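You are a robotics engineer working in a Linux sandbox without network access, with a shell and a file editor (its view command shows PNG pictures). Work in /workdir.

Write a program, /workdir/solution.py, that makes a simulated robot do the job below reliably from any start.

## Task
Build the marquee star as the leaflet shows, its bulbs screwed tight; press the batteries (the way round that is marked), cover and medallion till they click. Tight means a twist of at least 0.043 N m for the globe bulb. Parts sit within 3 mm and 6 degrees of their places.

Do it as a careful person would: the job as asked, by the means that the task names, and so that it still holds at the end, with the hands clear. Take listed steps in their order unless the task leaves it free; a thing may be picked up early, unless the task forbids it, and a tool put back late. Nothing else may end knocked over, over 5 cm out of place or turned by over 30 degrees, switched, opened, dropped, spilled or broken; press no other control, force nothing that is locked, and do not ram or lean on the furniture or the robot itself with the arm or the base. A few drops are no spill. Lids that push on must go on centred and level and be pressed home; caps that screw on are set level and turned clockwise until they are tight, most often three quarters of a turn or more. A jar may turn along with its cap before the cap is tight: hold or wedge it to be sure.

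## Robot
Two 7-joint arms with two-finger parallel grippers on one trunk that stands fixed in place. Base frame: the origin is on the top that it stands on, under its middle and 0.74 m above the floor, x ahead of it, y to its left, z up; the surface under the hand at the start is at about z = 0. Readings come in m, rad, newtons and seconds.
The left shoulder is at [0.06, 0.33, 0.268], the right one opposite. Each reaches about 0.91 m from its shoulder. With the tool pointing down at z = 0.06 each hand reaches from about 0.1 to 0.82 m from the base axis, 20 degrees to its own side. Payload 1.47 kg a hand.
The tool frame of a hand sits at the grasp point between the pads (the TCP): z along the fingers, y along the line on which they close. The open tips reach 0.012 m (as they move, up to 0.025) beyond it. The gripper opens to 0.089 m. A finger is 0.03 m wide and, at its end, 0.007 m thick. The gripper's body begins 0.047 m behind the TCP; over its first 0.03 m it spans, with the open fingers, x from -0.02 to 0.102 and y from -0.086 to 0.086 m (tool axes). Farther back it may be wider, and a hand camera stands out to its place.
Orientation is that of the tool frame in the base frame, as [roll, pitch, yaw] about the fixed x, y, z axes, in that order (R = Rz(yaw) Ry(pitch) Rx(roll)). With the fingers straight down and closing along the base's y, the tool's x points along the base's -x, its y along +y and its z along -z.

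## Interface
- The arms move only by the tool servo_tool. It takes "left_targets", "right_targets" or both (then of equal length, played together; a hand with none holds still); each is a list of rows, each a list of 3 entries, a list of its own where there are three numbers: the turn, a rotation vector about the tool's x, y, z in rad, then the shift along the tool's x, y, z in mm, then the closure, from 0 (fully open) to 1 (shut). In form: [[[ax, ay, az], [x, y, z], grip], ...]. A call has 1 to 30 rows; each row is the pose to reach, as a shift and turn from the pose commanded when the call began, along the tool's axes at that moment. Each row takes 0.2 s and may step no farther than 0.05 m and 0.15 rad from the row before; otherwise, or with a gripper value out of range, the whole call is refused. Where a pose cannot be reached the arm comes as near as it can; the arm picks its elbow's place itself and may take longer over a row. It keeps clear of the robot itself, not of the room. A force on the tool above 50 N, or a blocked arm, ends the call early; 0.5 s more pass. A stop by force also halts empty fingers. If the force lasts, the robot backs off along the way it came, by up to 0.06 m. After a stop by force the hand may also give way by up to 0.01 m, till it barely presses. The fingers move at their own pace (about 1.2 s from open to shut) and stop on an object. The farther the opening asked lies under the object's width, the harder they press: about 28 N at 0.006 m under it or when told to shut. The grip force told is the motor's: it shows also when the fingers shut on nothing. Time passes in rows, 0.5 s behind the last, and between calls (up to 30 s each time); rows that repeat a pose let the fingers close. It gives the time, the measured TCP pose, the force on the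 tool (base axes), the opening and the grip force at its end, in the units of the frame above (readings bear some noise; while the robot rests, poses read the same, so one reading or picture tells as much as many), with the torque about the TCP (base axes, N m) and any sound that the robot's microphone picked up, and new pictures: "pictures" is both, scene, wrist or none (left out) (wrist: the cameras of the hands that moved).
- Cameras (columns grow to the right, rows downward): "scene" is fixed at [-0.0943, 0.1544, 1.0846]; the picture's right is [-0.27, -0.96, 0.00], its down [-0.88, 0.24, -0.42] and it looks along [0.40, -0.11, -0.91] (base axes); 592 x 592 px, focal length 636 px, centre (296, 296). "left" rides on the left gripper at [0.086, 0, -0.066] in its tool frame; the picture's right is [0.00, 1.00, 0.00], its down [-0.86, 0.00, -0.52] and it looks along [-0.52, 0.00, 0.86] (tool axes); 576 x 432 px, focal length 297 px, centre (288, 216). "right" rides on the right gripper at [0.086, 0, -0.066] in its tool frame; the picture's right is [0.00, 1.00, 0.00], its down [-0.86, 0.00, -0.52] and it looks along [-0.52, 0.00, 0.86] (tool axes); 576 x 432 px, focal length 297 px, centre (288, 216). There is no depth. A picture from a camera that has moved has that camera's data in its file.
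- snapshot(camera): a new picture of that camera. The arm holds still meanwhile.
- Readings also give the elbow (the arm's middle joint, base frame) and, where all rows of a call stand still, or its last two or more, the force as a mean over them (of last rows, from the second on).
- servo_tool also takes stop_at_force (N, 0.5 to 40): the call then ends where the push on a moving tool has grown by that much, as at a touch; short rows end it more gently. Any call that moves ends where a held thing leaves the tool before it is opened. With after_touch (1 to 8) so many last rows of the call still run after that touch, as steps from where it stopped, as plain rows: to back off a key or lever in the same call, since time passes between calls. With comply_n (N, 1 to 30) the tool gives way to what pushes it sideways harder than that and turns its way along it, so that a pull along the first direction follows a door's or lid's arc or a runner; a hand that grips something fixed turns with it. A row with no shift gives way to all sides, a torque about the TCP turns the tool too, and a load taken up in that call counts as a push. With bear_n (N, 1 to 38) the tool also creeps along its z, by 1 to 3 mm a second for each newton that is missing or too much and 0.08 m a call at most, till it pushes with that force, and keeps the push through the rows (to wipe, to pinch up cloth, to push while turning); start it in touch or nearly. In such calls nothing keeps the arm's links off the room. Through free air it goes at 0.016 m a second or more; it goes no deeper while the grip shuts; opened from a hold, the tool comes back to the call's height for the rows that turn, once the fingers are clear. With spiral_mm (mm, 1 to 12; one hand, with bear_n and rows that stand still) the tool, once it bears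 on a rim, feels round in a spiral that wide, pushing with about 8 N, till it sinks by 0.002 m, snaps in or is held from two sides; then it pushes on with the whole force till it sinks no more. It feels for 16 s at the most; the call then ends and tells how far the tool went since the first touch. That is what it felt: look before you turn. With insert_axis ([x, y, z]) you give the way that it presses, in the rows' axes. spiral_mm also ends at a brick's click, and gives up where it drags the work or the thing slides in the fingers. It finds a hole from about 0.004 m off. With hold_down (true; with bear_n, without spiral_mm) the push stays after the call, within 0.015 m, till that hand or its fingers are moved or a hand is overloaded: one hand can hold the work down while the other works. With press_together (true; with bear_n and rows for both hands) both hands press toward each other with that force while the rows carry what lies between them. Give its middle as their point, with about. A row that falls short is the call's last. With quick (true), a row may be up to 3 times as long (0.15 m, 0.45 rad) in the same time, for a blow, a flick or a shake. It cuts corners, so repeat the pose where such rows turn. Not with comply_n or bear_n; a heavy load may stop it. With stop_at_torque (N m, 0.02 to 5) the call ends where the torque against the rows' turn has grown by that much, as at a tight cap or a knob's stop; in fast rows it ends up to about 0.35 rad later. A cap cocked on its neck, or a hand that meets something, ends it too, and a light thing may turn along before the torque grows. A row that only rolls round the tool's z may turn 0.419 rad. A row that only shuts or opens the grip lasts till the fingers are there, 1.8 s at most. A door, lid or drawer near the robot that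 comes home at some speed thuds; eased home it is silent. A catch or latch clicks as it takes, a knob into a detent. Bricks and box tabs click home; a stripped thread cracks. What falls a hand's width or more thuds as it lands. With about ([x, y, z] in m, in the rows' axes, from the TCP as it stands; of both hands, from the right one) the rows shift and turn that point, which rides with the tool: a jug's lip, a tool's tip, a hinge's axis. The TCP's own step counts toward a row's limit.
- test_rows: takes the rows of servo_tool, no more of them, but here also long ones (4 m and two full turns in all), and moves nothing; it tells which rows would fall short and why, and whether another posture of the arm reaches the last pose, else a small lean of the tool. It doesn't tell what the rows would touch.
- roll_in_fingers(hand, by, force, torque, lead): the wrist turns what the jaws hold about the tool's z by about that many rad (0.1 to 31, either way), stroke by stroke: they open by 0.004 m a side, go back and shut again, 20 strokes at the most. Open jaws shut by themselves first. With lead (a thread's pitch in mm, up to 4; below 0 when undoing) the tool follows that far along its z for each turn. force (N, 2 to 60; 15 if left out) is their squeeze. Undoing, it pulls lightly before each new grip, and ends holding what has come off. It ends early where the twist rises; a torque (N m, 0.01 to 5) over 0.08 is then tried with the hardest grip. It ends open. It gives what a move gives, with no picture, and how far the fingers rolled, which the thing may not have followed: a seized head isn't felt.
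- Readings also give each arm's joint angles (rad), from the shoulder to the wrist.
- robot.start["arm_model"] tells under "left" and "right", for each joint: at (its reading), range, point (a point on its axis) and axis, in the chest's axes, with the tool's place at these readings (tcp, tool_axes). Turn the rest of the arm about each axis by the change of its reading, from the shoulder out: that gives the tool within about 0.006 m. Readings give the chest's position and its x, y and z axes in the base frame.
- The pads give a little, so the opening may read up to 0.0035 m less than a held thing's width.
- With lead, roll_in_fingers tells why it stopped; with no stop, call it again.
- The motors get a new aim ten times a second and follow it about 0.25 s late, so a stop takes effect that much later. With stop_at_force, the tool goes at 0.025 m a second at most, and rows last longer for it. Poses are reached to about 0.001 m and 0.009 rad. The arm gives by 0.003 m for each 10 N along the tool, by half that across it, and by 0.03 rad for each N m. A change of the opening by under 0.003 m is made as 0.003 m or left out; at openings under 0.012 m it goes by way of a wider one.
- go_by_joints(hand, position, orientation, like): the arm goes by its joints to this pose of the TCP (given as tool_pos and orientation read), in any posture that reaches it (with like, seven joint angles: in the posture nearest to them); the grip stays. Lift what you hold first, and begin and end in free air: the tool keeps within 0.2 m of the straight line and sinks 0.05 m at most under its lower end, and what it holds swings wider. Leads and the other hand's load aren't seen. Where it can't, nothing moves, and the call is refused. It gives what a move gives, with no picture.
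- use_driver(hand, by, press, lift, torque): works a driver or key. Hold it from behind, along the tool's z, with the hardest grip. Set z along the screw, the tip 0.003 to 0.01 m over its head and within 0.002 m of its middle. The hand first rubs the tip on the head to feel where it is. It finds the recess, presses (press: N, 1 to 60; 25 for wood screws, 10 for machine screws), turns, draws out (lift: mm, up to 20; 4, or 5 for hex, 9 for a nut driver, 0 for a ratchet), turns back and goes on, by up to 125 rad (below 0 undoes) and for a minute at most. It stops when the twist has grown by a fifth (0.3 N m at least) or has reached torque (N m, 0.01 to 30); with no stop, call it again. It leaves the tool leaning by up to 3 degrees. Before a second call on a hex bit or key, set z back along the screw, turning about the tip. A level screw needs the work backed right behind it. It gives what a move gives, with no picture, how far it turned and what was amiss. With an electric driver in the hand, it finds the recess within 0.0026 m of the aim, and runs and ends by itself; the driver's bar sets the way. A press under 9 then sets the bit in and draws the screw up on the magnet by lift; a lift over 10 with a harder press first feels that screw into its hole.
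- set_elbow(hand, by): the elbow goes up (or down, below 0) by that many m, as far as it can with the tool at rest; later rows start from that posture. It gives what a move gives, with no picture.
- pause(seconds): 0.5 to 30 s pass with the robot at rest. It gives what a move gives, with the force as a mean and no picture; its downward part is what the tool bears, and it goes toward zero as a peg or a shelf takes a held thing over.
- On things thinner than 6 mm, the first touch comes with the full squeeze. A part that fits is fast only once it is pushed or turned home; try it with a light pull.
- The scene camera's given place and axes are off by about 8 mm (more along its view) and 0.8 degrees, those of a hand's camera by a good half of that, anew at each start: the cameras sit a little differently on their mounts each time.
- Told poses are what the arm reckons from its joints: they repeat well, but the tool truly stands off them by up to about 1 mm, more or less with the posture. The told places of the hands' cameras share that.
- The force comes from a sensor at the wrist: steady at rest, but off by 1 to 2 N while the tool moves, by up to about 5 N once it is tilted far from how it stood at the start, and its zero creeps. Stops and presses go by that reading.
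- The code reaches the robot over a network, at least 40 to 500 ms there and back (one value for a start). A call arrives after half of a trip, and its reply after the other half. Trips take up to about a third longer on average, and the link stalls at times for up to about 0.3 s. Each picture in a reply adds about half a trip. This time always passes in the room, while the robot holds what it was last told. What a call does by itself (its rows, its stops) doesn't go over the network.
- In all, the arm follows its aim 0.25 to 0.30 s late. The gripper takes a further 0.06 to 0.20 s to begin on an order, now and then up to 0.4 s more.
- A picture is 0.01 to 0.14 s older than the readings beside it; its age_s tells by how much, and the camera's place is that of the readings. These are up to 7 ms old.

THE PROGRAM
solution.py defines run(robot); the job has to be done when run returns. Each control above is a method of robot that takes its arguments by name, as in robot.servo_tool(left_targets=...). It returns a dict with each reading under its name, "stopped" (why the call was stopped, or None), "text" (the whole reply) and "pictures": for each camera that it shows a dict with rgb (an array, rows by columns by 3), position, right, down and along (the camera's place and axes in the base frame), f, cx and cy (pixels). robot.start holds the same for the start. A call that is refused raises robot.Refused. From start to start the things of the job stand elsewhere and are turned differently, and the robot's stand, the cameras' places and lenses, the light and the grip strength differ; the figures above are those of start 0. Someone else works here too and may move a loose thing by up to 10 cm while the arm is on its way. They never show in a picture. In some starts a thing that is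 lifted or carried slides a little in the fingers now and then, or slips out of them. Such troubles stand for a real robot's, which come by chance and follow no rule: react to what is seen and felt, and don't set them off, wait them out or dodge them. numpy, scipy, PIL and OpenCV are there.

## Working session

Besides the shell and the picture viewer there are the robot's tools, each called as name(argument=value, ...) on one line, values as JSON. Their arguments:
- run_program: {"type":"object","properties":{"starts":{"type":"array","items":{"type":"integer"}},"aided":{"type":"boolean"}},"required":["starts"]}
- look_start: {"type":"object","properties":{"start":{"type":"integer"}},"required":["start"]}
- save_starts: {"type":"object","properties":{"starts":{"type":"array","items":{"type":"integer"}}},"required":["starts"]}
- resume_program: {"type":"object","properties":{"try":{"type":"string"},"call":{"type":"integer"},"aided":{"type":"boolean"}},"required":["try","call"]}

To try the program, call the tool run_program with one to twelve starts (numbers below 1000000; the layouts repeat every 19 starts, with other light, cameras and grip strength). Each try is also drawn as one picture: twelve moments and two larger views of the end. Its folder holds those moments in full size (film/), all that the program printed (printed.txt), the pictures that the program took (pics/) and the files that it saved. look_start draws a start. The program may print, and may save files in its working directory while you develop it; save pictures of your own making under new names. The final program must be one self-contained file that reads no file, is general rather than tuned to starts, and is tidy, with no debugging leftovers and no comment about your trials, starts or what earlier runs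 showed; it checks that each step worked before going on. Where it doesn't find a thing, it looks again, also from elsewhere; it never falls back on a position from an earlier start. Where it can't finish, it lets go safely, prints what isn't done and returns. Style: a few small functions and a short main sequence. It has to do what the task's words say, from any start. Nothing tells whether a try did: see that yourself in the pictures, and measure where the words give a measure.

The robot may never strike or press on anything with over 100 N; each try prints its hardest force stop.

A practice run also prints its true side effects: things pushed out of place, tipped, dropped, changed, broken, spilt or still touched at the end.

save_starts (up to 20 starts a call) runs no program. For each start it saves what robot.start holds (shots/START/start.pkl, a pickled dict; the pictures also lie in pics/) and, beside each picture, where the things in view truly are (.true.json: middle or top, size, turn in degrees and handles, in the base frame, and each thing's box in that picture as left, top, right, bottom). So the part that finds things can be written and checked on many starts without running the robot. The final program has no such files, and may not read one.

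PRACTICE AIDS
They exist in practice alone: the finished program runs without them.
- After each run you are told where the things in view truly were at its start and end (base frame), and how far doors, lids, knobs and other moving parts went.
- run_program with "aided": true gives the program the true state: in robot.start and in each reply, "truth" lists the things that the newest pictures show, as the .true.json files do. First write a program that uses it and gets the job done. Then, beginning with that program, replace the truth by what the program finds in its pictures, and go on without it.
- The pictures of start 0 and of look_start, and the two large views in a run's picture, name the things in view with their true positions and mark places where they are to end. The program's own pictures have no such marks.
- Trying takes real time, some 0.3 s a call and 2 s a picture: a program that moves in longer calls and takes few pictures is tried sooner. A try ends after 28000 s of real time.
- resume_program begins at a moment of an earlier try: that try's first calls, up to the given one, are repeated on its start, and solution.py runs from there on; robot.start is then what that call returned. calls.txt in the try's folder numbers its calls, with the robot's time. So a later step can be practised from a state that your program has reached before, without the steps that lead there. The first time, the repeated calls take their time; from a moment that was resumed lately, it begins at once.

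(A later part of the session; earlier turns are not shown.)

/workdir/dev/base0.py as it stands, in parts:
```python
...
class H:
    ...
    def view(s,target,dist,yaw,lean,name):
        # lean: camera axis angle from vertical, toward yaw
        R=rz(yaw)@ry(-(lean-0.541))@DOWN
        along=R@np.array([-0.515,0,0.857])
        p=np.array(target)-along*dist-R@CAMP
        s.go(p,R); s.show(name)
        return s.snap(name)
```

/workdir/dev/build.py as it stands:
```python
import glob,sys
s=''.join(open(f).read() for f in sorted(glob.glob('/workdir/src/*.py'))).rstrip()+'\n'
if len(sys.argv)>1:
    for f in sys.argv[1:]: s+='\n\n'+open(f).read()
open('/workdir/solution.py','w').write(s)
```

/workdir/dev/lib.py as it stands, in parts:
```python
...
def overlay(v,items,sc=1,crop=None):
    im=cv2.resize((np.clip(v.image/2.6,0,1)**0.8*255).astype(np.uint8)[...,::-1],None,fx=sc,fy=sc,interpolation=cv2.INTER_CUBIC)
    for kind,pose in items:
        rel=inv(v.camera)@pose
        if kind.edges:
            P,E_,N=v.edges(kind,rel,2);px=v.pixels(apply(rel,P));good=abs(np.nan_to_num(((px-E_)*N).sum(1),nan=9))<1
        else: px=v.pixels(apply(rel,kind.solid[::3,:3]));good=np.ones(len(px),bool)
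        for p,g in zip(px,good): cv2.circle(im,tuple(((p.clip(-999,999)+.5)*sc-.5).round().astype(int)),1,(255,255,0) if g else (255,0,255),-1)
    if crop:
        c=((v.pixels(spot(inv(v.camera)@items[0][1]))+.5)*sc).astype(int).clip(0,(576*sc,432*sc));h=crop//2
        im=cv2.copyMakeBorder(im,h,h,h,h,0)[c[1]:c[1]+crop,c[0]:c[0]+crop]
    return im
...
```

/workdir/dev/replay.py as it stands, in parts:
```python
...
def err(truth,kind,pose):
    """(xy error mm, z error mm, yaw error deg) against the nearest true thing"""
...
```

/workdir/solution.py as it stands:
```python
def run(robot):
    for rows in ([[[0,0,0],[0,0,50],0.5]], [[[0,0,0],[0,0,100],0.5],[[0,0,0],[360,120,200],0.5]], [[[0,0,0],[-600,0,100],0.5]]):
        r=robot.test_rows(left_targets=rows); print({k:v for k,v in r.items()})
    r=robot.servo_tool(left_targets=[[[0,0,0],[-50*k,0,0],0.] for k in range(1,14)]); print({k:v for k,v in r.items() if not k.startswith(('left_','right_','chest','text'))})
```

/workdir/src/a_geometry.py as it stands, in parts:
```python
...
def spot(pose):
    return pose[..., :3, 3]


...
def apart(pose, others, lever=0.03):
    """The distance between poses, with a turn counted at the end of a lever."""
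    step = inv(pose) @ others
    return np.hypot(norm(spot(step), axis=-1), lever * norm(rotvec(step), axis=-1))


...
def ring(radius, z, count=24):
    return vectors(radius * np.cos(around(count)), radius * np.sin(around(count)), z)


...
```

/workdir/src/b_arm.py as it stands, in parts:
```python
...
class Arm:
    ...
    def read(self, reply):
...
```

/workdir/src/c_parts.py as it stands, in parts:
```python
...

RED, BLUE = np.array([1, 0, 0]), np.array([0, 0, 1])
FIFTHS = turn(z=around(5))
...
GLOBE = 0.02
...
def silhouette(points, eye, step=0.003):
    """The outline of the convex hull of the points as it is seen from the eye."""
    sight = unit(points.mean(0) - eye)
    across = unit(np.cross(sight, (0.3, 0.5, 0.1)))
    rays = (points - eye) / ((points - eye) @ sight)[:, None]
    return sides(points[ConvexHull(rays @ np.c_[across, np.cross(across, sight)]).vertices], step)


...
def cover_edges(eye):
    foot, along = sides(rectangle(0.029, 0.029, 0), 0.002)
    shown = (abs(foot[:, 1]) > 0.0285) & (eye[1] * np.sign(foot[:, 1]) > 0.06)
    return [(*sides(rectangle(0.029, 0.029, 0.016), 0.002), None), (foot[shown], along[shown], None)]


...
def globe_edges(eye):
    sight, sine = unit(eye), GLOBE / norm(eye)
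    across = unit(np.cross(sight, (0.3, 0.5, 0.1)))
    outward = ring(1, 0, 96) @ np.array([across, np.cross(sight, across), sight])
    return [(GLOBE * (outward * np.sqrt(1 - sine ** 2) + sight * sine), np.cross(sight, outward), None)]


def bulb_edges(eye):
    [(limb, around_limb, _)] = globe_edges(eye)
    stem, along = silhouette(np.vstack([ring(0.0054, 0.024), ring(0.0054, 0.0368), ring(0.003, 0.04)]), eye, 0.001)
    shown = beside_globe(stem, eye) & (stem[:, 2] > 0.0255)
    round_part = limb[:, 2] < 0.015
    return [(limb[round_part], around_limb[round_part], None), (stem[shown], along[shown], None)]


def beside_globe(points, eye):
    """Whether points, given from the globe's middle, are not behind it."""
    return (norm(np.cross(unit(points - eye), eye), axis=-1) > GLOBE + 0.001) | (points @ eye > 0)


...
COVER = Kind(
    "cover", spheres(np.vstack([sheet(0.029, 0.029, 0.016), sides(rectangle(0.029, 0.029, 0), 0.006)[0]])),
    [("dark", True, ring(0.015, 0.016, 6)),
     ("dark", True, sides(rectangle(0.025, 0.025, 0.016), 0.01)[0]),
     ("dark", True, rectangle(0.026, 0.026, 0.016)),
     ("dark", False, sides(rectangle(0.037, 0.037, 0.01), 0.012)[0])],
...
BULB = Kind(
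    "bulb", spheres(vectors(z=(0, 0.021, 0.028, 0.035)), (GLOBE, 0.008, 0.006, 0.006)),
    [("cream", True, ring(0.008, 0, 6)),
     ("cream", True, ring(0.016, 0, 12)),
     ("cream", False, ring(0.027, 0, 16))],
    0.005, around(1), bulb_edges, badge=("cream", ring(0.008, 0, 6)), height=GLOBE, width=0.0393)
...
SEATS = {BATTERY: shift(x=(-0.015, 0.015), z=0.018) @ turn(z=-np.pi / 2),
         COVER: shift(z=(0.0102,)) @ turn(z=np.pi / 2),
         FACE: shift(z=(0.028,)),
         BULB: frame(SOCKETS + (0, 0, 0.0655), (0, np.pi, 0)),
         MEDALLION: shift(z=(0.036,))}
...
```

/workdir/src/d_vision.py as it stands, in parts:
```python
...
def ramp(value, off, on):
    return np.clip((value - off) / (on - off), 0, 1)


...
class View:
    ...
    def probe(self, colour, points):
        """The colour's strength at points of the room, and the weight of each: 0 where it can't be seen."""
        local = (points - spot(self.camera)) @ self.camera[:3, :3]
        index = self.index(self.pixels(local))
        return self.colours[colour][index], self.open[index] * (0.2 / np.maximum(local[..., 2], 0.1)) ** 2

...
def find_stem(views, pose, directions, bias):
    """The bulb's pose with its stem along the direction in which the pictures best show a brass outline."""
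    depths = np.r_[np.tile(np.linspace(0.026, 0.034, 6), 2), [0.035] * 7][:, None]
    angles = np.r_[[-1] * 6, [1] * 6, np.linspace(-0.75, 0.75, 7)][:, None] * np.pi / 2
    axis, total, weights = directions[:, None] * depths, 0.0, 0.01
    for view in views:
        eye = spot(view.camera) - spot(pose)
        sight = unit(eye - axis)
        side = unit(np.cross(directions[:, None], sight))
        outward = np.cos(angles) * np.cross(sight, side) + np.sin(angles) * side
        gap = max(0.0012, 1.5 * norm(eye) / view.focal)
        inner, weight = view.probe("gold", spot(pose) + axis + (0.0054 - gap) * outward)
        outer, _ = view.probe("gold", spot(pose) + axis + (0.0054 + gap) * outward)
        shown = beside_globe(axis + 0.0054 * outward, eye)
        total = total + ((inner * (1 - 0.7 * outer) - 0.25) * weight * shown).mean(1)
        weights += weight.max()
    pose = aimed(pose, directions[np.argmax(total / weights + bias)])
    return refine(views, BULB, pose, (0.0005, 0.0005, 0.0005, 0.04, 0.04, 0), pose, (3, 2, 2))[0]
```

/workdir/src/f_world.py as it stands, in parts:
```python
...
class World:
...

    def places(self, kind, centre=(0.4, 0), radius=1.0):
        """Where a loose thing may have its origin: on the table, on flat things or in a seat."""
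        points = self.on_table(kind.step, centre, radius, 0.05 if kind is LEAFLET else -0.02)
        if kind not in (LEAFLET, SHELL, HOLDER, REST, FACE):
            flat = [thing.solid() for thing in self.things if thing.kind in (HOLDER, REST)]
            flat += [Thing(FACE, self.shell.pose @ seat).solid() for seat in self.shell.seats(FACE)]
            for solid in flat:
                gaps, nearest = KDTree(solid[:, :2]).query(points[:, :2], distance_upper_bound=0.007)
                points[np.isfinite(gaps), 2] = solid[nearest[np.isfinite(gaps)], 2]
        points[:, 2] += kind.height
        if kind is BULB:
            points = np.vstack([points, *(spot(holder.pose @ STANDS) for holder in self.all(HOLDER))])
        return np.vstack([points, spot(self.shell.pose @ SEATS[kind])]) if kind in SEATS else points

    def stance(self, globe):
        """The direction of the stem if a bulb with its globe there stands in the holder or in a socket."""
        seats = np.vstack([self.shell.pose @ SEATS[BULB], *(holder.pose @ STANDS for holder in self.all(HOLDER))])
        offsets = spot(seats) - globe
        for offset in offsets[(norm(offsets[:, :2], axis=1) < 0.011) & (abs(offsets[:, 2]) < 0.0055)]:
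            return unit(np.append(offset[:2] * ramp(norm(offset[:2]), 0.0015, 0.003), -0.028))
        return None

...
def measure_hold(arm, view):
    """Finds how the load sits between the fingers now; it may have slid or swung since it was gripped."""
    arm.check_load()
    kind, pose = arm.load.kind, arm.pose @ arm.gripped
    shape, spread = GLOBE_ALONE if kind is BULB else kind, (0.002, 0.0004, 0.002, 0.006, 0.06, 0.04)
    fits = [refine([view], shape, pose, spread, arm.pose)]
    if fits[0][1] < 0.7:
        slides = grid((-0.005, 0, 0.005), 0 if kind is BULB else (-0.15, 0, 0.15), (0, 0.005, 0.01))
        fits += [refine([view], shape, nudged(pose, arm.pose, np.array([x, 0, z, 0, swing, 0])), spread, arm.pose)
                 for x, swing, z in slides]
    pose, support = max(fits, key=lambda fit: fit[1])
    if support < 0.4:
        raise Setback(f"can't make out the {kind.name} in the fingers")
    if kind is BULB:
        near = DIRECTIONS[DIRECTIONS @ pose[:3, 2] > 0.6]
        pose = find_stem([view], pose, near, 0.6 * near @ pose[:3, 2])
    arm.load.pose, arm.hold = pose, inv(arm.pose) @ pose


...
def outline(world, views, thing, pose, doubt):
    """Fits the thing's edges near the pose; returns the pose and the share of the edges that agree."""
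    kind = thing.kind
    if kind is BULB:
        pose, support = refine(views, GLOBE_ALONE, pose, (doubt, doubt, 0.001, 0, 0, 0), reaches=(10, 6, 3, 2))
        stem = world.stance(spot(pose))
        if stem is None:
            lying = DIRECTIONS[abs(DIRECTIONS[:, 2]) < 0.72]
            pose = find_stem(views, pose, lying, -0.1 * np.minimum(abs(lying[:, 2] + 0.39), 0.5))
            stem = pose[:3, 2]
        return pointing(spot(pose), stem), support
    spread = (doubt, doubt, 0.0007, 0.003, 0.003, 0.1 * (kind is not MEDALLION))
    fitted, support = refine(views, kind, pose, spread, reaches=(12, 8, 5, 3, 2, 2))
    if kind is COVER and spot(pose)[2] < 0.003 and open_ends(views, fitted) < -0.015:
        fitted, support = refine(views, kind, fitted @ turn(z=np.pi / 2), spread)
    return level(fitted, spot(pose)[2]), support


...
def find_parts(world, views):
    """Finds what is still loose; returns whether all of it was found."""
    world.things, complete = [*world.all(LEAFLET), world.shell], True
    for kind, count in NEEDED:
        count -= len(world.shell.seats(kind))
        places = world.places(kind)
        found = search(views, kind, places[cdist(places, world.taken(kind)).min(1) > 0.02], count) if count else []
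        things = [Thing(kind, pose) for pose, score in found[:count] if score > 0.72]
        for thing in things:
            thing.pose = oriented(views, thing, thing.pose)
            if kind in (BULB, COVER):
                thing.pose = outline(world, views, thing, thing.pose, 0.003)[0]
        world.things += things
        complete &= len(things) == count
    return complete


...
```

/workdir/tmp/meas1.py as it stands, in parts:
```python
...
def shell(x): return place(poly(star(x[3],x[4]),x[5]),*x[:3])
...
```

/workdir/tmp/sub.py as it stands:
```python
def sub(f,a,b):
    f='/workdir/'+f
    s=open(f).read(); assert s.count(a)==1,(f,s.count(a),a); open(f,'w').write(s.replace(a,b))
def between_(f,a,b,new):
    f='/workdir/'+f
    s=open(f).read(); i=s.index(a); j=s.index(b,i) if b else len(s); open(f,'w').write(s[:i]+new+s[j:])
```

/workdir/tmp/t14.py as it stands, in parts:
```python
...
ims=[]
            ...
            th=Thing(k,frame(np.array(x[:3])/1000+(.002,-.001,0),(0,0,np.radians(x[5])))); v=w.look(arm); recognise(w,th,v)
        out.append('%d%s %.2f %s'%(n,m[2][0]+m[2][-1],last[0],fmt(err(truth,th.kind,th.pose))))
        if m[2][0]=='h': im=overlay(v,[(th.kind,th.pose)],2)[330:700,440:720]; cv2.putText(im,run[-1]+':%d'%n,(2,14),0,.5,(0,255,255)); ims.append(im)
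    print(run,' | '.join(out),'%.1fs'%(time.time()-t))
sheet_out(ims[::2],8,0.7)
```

View /workdir/tmp/m.png

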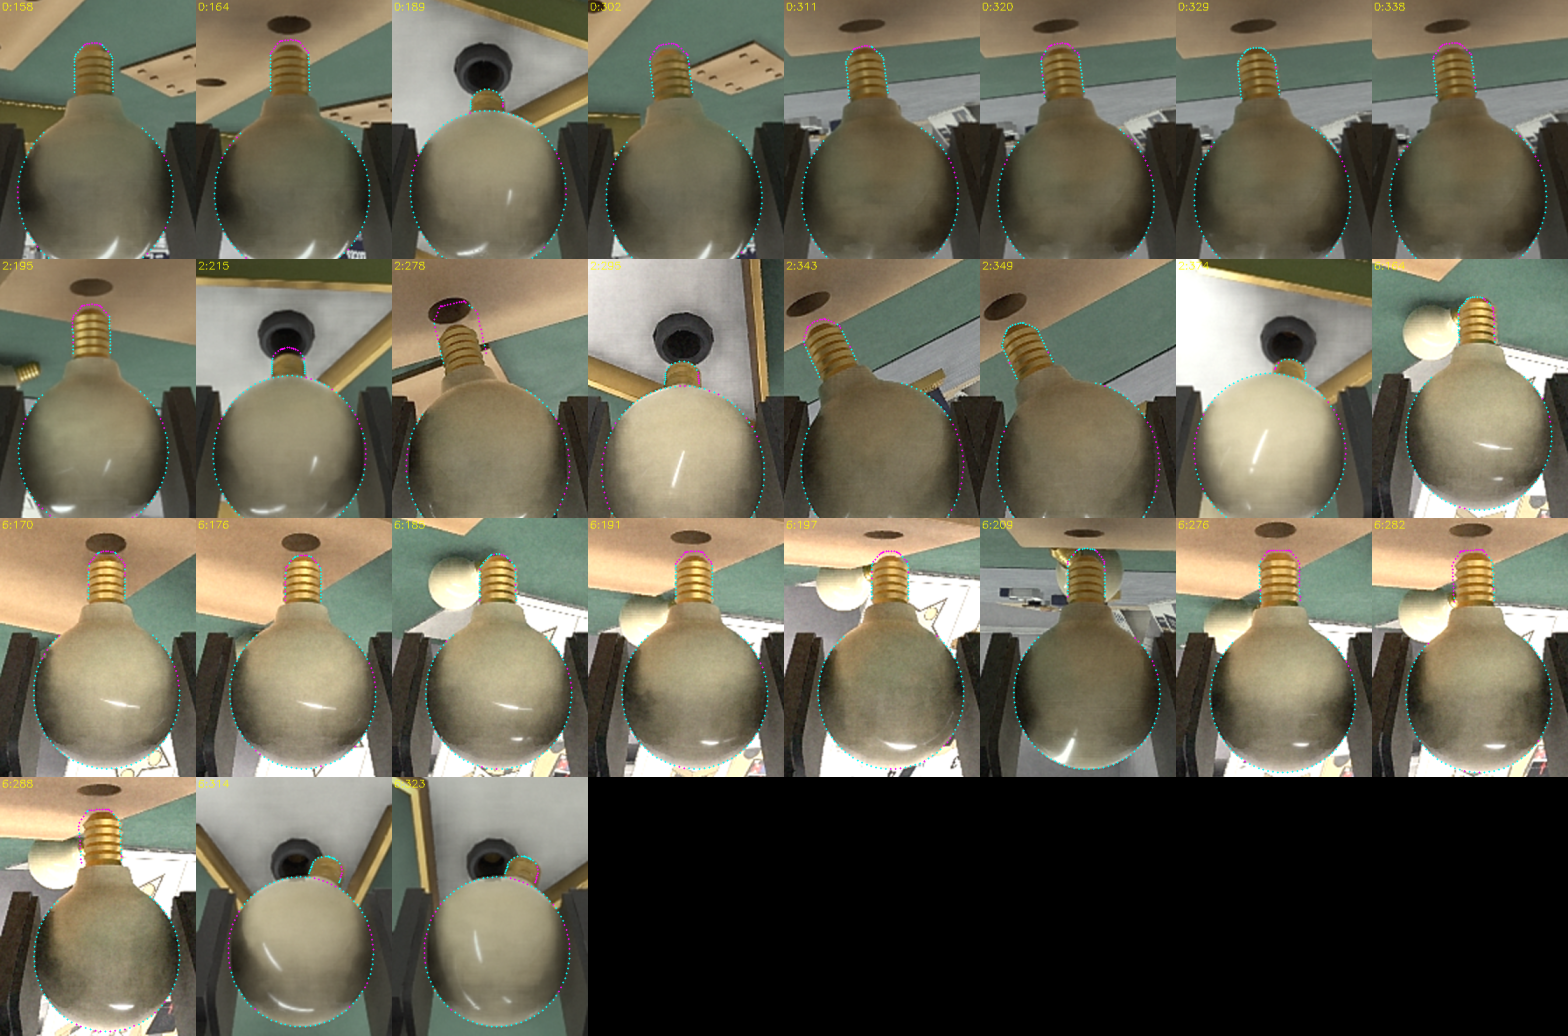

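```bash
cd /workdir && export OMP_NUM_THREADS=1 OPENBLAS_NUM_THREADS=1; python - <<'E'
exec(open('/workdir/tmp/sub.py').read())
sub('src/d_vision.py','''            "warm":''','''            "brass": ramp(v, -0.15, -1.3),
            "warm":''')
sub('src/d_vision.py','''        gap = max(0.0012, 1.5 * norm(eye) / view.focal)
        inner, weight = view.probe("gold", spot(pose) + axis + (0.0054 - gap) * outward)
        outer, _ = view.probe("gold", spot(pose) + axis + (0.0054 + gap) * outward)
''','''        gap = max(0.001, 1.5 * norm(eye) / view.focal)
        inner, weight = view.probe("brass", spot(pose) + axis + (0.0054 - gap) * outward)
        outer, _ = view.probe("brass", spot(pose) + axis + (0.0054 + gap) * outward)
''')
sub('src/d_vision.py','((inner * (1 - 0.7 * outer) - 0.25) * weight * shown)','((np.minimum(inner - outer, 0.5) - 0.05) * weight * shown)')
sub('src/d_vision.py','(0.0005, 0.0005, 0.0005, 0.04, 0.04, 0), pose, (3, 2, 2))','(0.0005, 0.0005, 0.0005, 0.05, 0.05, 0), pose, (6, 4, 3, 2))')
sub('src/c_parts.py','(stem[shown], along[shown], None)','(stem[shown], along[shown], YELLOW)')
sub('src/c_parts.py','RED, BLUE = np.array([1, 0, 0]), np.array([0, 0, 1])','RED, BLUE, YELLOW = np.array([(1, 0, 0), (0, 0, 1), (0, 0.65, -1)])')
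sub('src/f_world.py','-0.1 * np.minimum(abs(lying[:, 2] + 0.39), 0.5)','-0.12 * abs(lying[:, 2] + 0.39)')
E
python tmp/t14.py runs/011_start{0,2,4,6}
```

```text
runs/011_start0 100sr 0.97 1/0/0 | 143sb 0.90 0/-1/157/2 | 150sb 0.92 1/-1/-158/2 | 158hb 0.56 1/0/0/1 | 161hb 0.50 5/-1/0/2 | 164hb 0.47 1/0/0/-2 | 174sb 0.95 1/-0/0/2 | 178sb 0.98 1/-0/0/3 | 186hb 0.90 3/-1/0/16 | 189hb 0.97 1/-1/0/-1 | 241sb 0.97 1/-1/-158/3 | 283sb 0.95 0/-1/157/2 | 290sb 0.93 1/-1/158/2 | 298hb 0.46 1/0/0/1 | 302hb 0.40 2/0/0/3 | 308hb 0.67 0/1/0/-4 | 311hb 0.47 1/0/-10/-3 | 317hb 0.75 1/0/-11/-2 | 320hb 0.55 1/0/-9/-2 | 326hb 0.77 1/-0/-11/-2 | 329hb 0.75 1/0/-12/-2 | 335hb 0.74 1/0/-12/-2 | 338hb 0.70 1/0/-9/-2 0.1s
runs/011_start2 98sr 0.95 1/0/-0 | 185sb 0.91 1/-1/-158/2 | 192hb 0.71 2/-0/0/1 | 195hb 0.73 2/-0/0/-1 | 202sb 0.94 1/-1/0/7 | 205sb 0.95 2/-1/0/7 | 212hb 0.81 1/-1/0/7 | 215hb 0.90 0/-0/0/1 | 266sb 0.96 2/-1/-156/2 | 275hb 0.76 1/-1/0/-0 | 278hb 1.00 1/-1/0/-1 | 285sb 1.00 1/-1/0/3 | 292hb 0.87 2/0/0/16 | 295hb 0.76 1/-1/0/-3 | 332sb 0.91 1/-1/-158/2 | 340hb 0.71 2/-0/20/-2 | 343hb 0.78 1/-1/0/-1 | 346hb 0.83 2/-0/0/-2 | 349hb 0.80 1/-0/0/-1 | 359sb 1.00 2/-0/-95/7 | 363sb 1.00 2/-0/-87/6 | 371hb 1.00 2/-1/-9/-3 | 374hb 0.92 0/-1/0/-1 | 377hb 0.92 1/-1/0/-0 0.2s
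runs/011_start4 103sr 0.78 1/-0/89 | 107sr 0.69 1/0/89 | 197sr 0.87 1/0/1 | 247sb 0.93 1/-1/-157/2 | 250sb 0.93 1/-0/158/2 0.2s
runs/011_start6 101sr 0.94 0/0/0 | 103sr 0.58 188/10/-57 | 106sr 0.91 1/0/0 | 154sb 0.94 1/-2/157/1 | 164hb 0.89 1/-0/0/1 | 167hb 0.77 0/-1/0/0 | 170hb 0.80 1/-0/0/-0 | 173hb 0.79 1/-1/0/1 | 176hb 0.85 1/-1/0/1 | 179hb 0.84 1/-1/0/-1 | 185hb 0.78 1/-1/0/2 | 188hb 0.75 1/-1/0/-1 | 191hb 0.73 1/-0/0/-2 | 194hb 0.70 1/-0/-11/-2 | 197hb 0.80 1/-1/-10/-2 | 206hb 0.74 1/-1/-14/-1 | 209hb 0.82 1/-1/-13/-1 | 263sb 0.93 1/-1/-53/1 | 273hb 0.69 1/-1/0/1 | 276hb 0.88 1/-1/0/2 | 279hb 0.70 1/-1/0/2 | 282hb 0.83 1/-1/0/-0 | 285hb 0.76 2/-1/0/-2 | 288hb 0.77 1/-1/0/-3 | 299sb 1.00 11/4/72/50 | 303sb 1.00 11/4/77/49 | 311hb 0.81 3/-0/-152/9 | 314hb 0.86 0/-0/-154/0 | 320hb 0.73 1/-1/-151/2 | 323hb 0.88 1/-1/-154/0 0.3s
```

View /workdir/tmp/m.png

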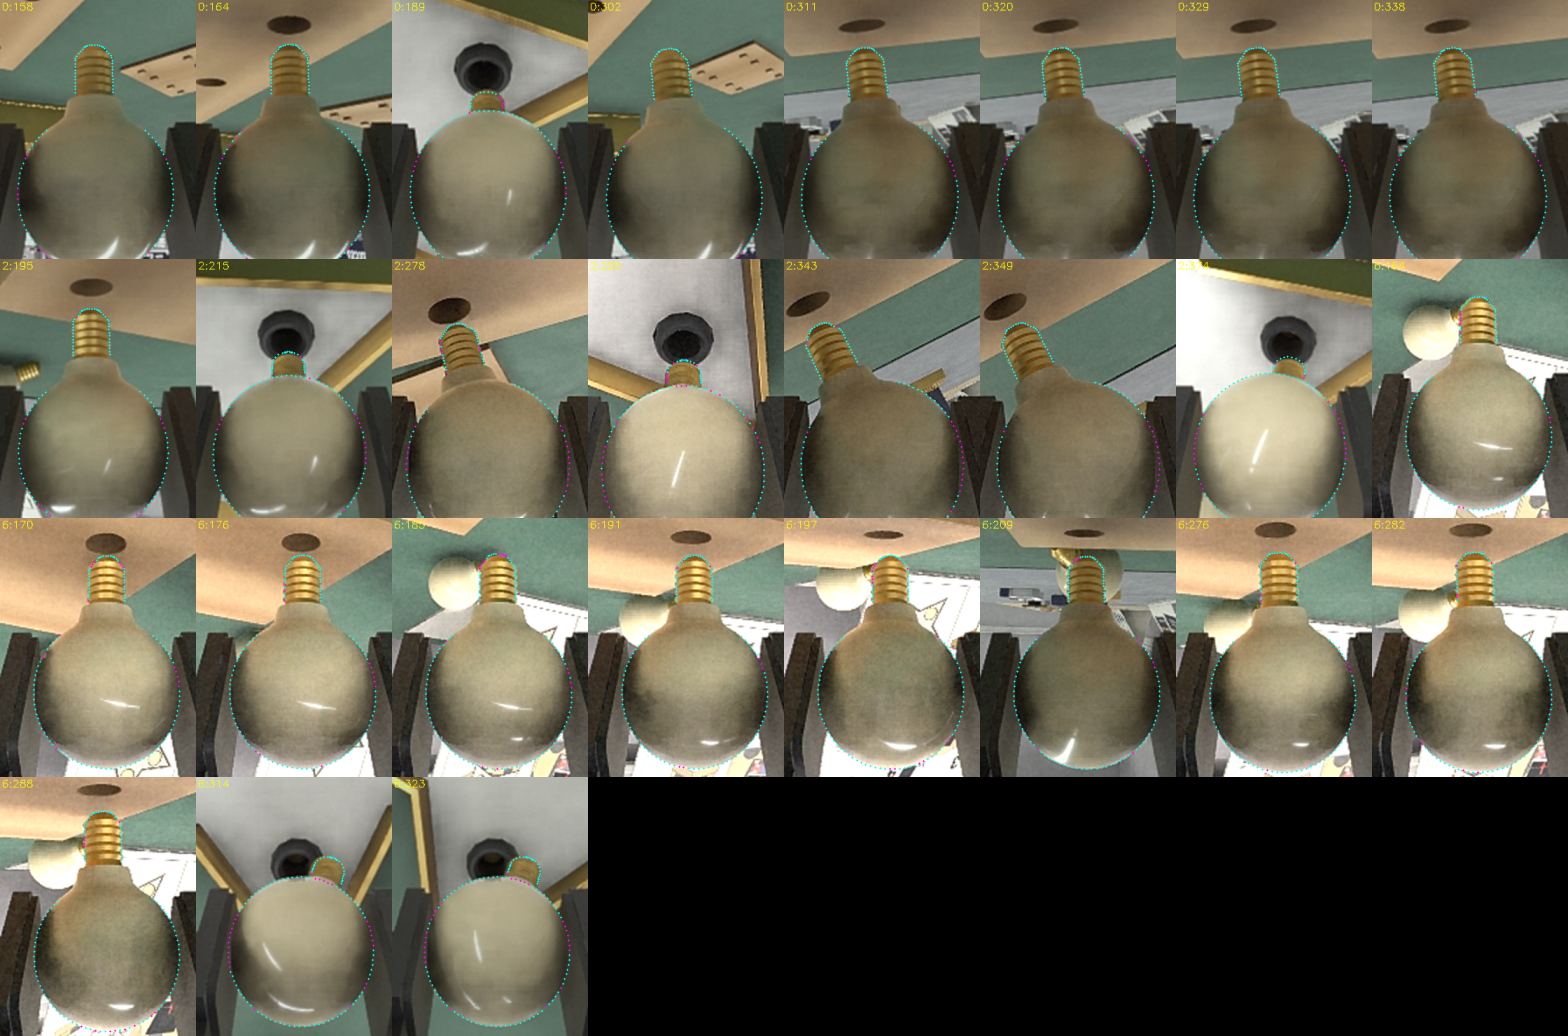

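```bash
cd /workdir && export OMP_NUM_THREADS=1 OPENBLAS_NUM_THREADS=1; python - <<'E'
exec(open('/workdir/tmp/sub.py').read())
sub('src/f_world.py','near, 0.6 * near @ pose[:3, 2])','near, -0.25 * norm(near - pose[:3, 2], axis=1))')
sub('src/f_world.py','''    pose, support = max(fits, key=lambda fit: fit[1])
    if support < 0.4:''','''    pose, support = max(fits, key=lambda fit: fit[1] - 20 * apart(pose, fit[0]))
    if support < 0.35:''')
sub('src/f_world.py','axis=1) < 0.011)','axis=1) < 0.014)')
sub('src/f_world.py','if kind in (BULB, COVER):','if kind.edges:')
sub('src/f_world.py','''        return np.vstack([points, spot(self.shell.pose @ SEATS[kind])]) if kind in SEATS else points
''','''        if kind in SEATS:
            points = np.vstack([points, spot(self.shell.pose @ SEATS[kind])])
        return points[norm(points[:, :2] - centre[:2], axis=1) < radius]
''')
sub('src/f_world.py','def places(self, kind, centre=(0.4, 0), radius=1.0):','def places(self, kind, centre=(0.4, 0), radius=1.1):')
between_('src/c_parts.py','''    return [(GLOBE * (outward''','def beside_globe','''    outward = outward[(outward * np.sqrt(1 - sine ** 2) + sight * sine)[:, 2] < 0.8]
    return [(GLOBE * (outward * np.sqrt(1 - sine ** 2) + sight * sine), np.cross(sight, outward), None)]


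def bulb_edges(eye):
    stem, along = silhouette(np.vstack([ring(0.0054, 0.024), ring(0.0054, 0.0368), ring(0.003, 0.04)]), eye, 0.001)
    shown = beside_globe(stem, eye) & (stem[:, 2] > 0.0255)
    return [*globe_edges(eye), (stem[shown], along[shown], YELLOW)]


''')
sub('src/c_parts.py','''    outward = ring(1, 0, 96) @ np.array([across, np.cross(sight, across), sight])
    outward = outward[(outward * np.sqrt(1 - sine ** 2) + sight * sine)[:, 2] < 0.8]
    return [(GLOBE * (outward * np.sqrt(1 - sine ** 2) + sight * sine), np.cross(sight, outward), None)]
''','''    limb = GLOBE * ring(np.sqrt(1 - sine ** 2), sine, 96) @ np.array([across, np.cross(sight, across), sight])
    limb = limb[limb[:, 2] < 0.016]
    return [(limb, np.cross(sight, limb), None)]
''')
s=open('/workdir/tmp/t14.py').read()
s=s.replace("if m[2][0]=='h': im=overlay(v,[(th.kind,th.pose)],2)[330:700,440:720]; cv2.putText(im,run[-1]+':%d'%n,(2,14),0,.5,(0,255,255)); ims.append(im)","if m[2][-1]=='r': im=overlay(v,[(th.kind,th.pose)],2,360); cv2.putText(im,run[-1]+':%d'%n,(2,14),0,.5,(0,255,255)); ims.append(im)").replace("ims[::2],8,0.7","ims,4,1")
s=s.replace("out.append('%d%s","e=err(truth,th.kind,th.pose)\n        if last[0]<.55 or e[0]>2.5 or abs(e[-1])>4: out.append('%d%s")
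open('/workdir/tmp/t14.py','w').write(s)
E
python tmp/t14.py runs/011_start{0,2,4,6}
```

```text
runs/011_start0  0.3s
runs/011_start2  0.3s
runs/011_start4 103sr 0.78 1/0/89 | 107sr 0.69 1/0/89 0.4s
runs/011_start6 299sb 1.00 1/-1/-171/5 | 303sb 1.00 1/-1/-171/5 | 311hb 0.81 3/-0/-152/9 0.2s
```

View /workdir/tmp/m.png

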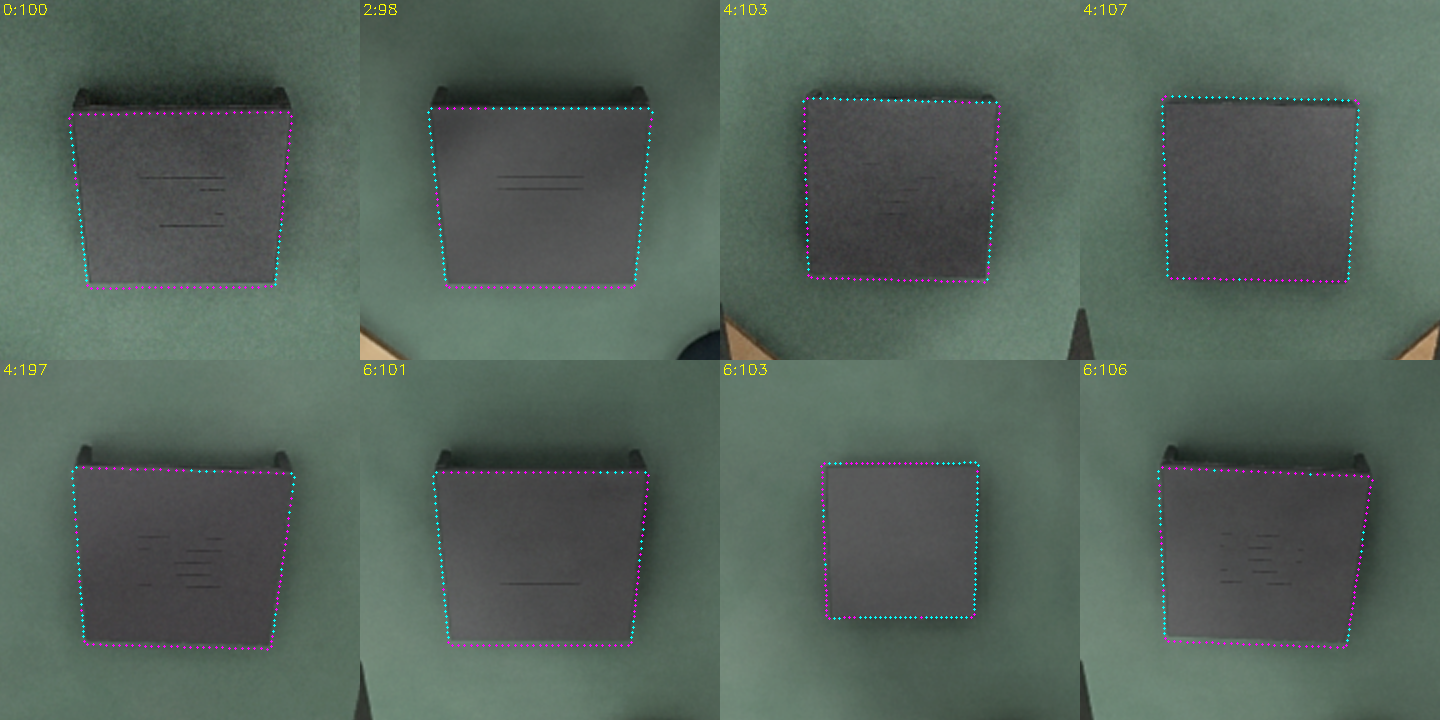

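```bash
cd /workdir && sed -i 's/sides(rectangle(0.029, 0.029, 0.016), 0.002), None)/sides(rectangle(0.0286, 0.0286, 0.016), 0.002), None)/' src/c_parts.py && python dev/build.py dev/hooks.py && python -c "
import ast;ast.parse(open('solution.py').read())"; python -m pyflakes --version 2>/dev/null
```

```text
(no output)
```

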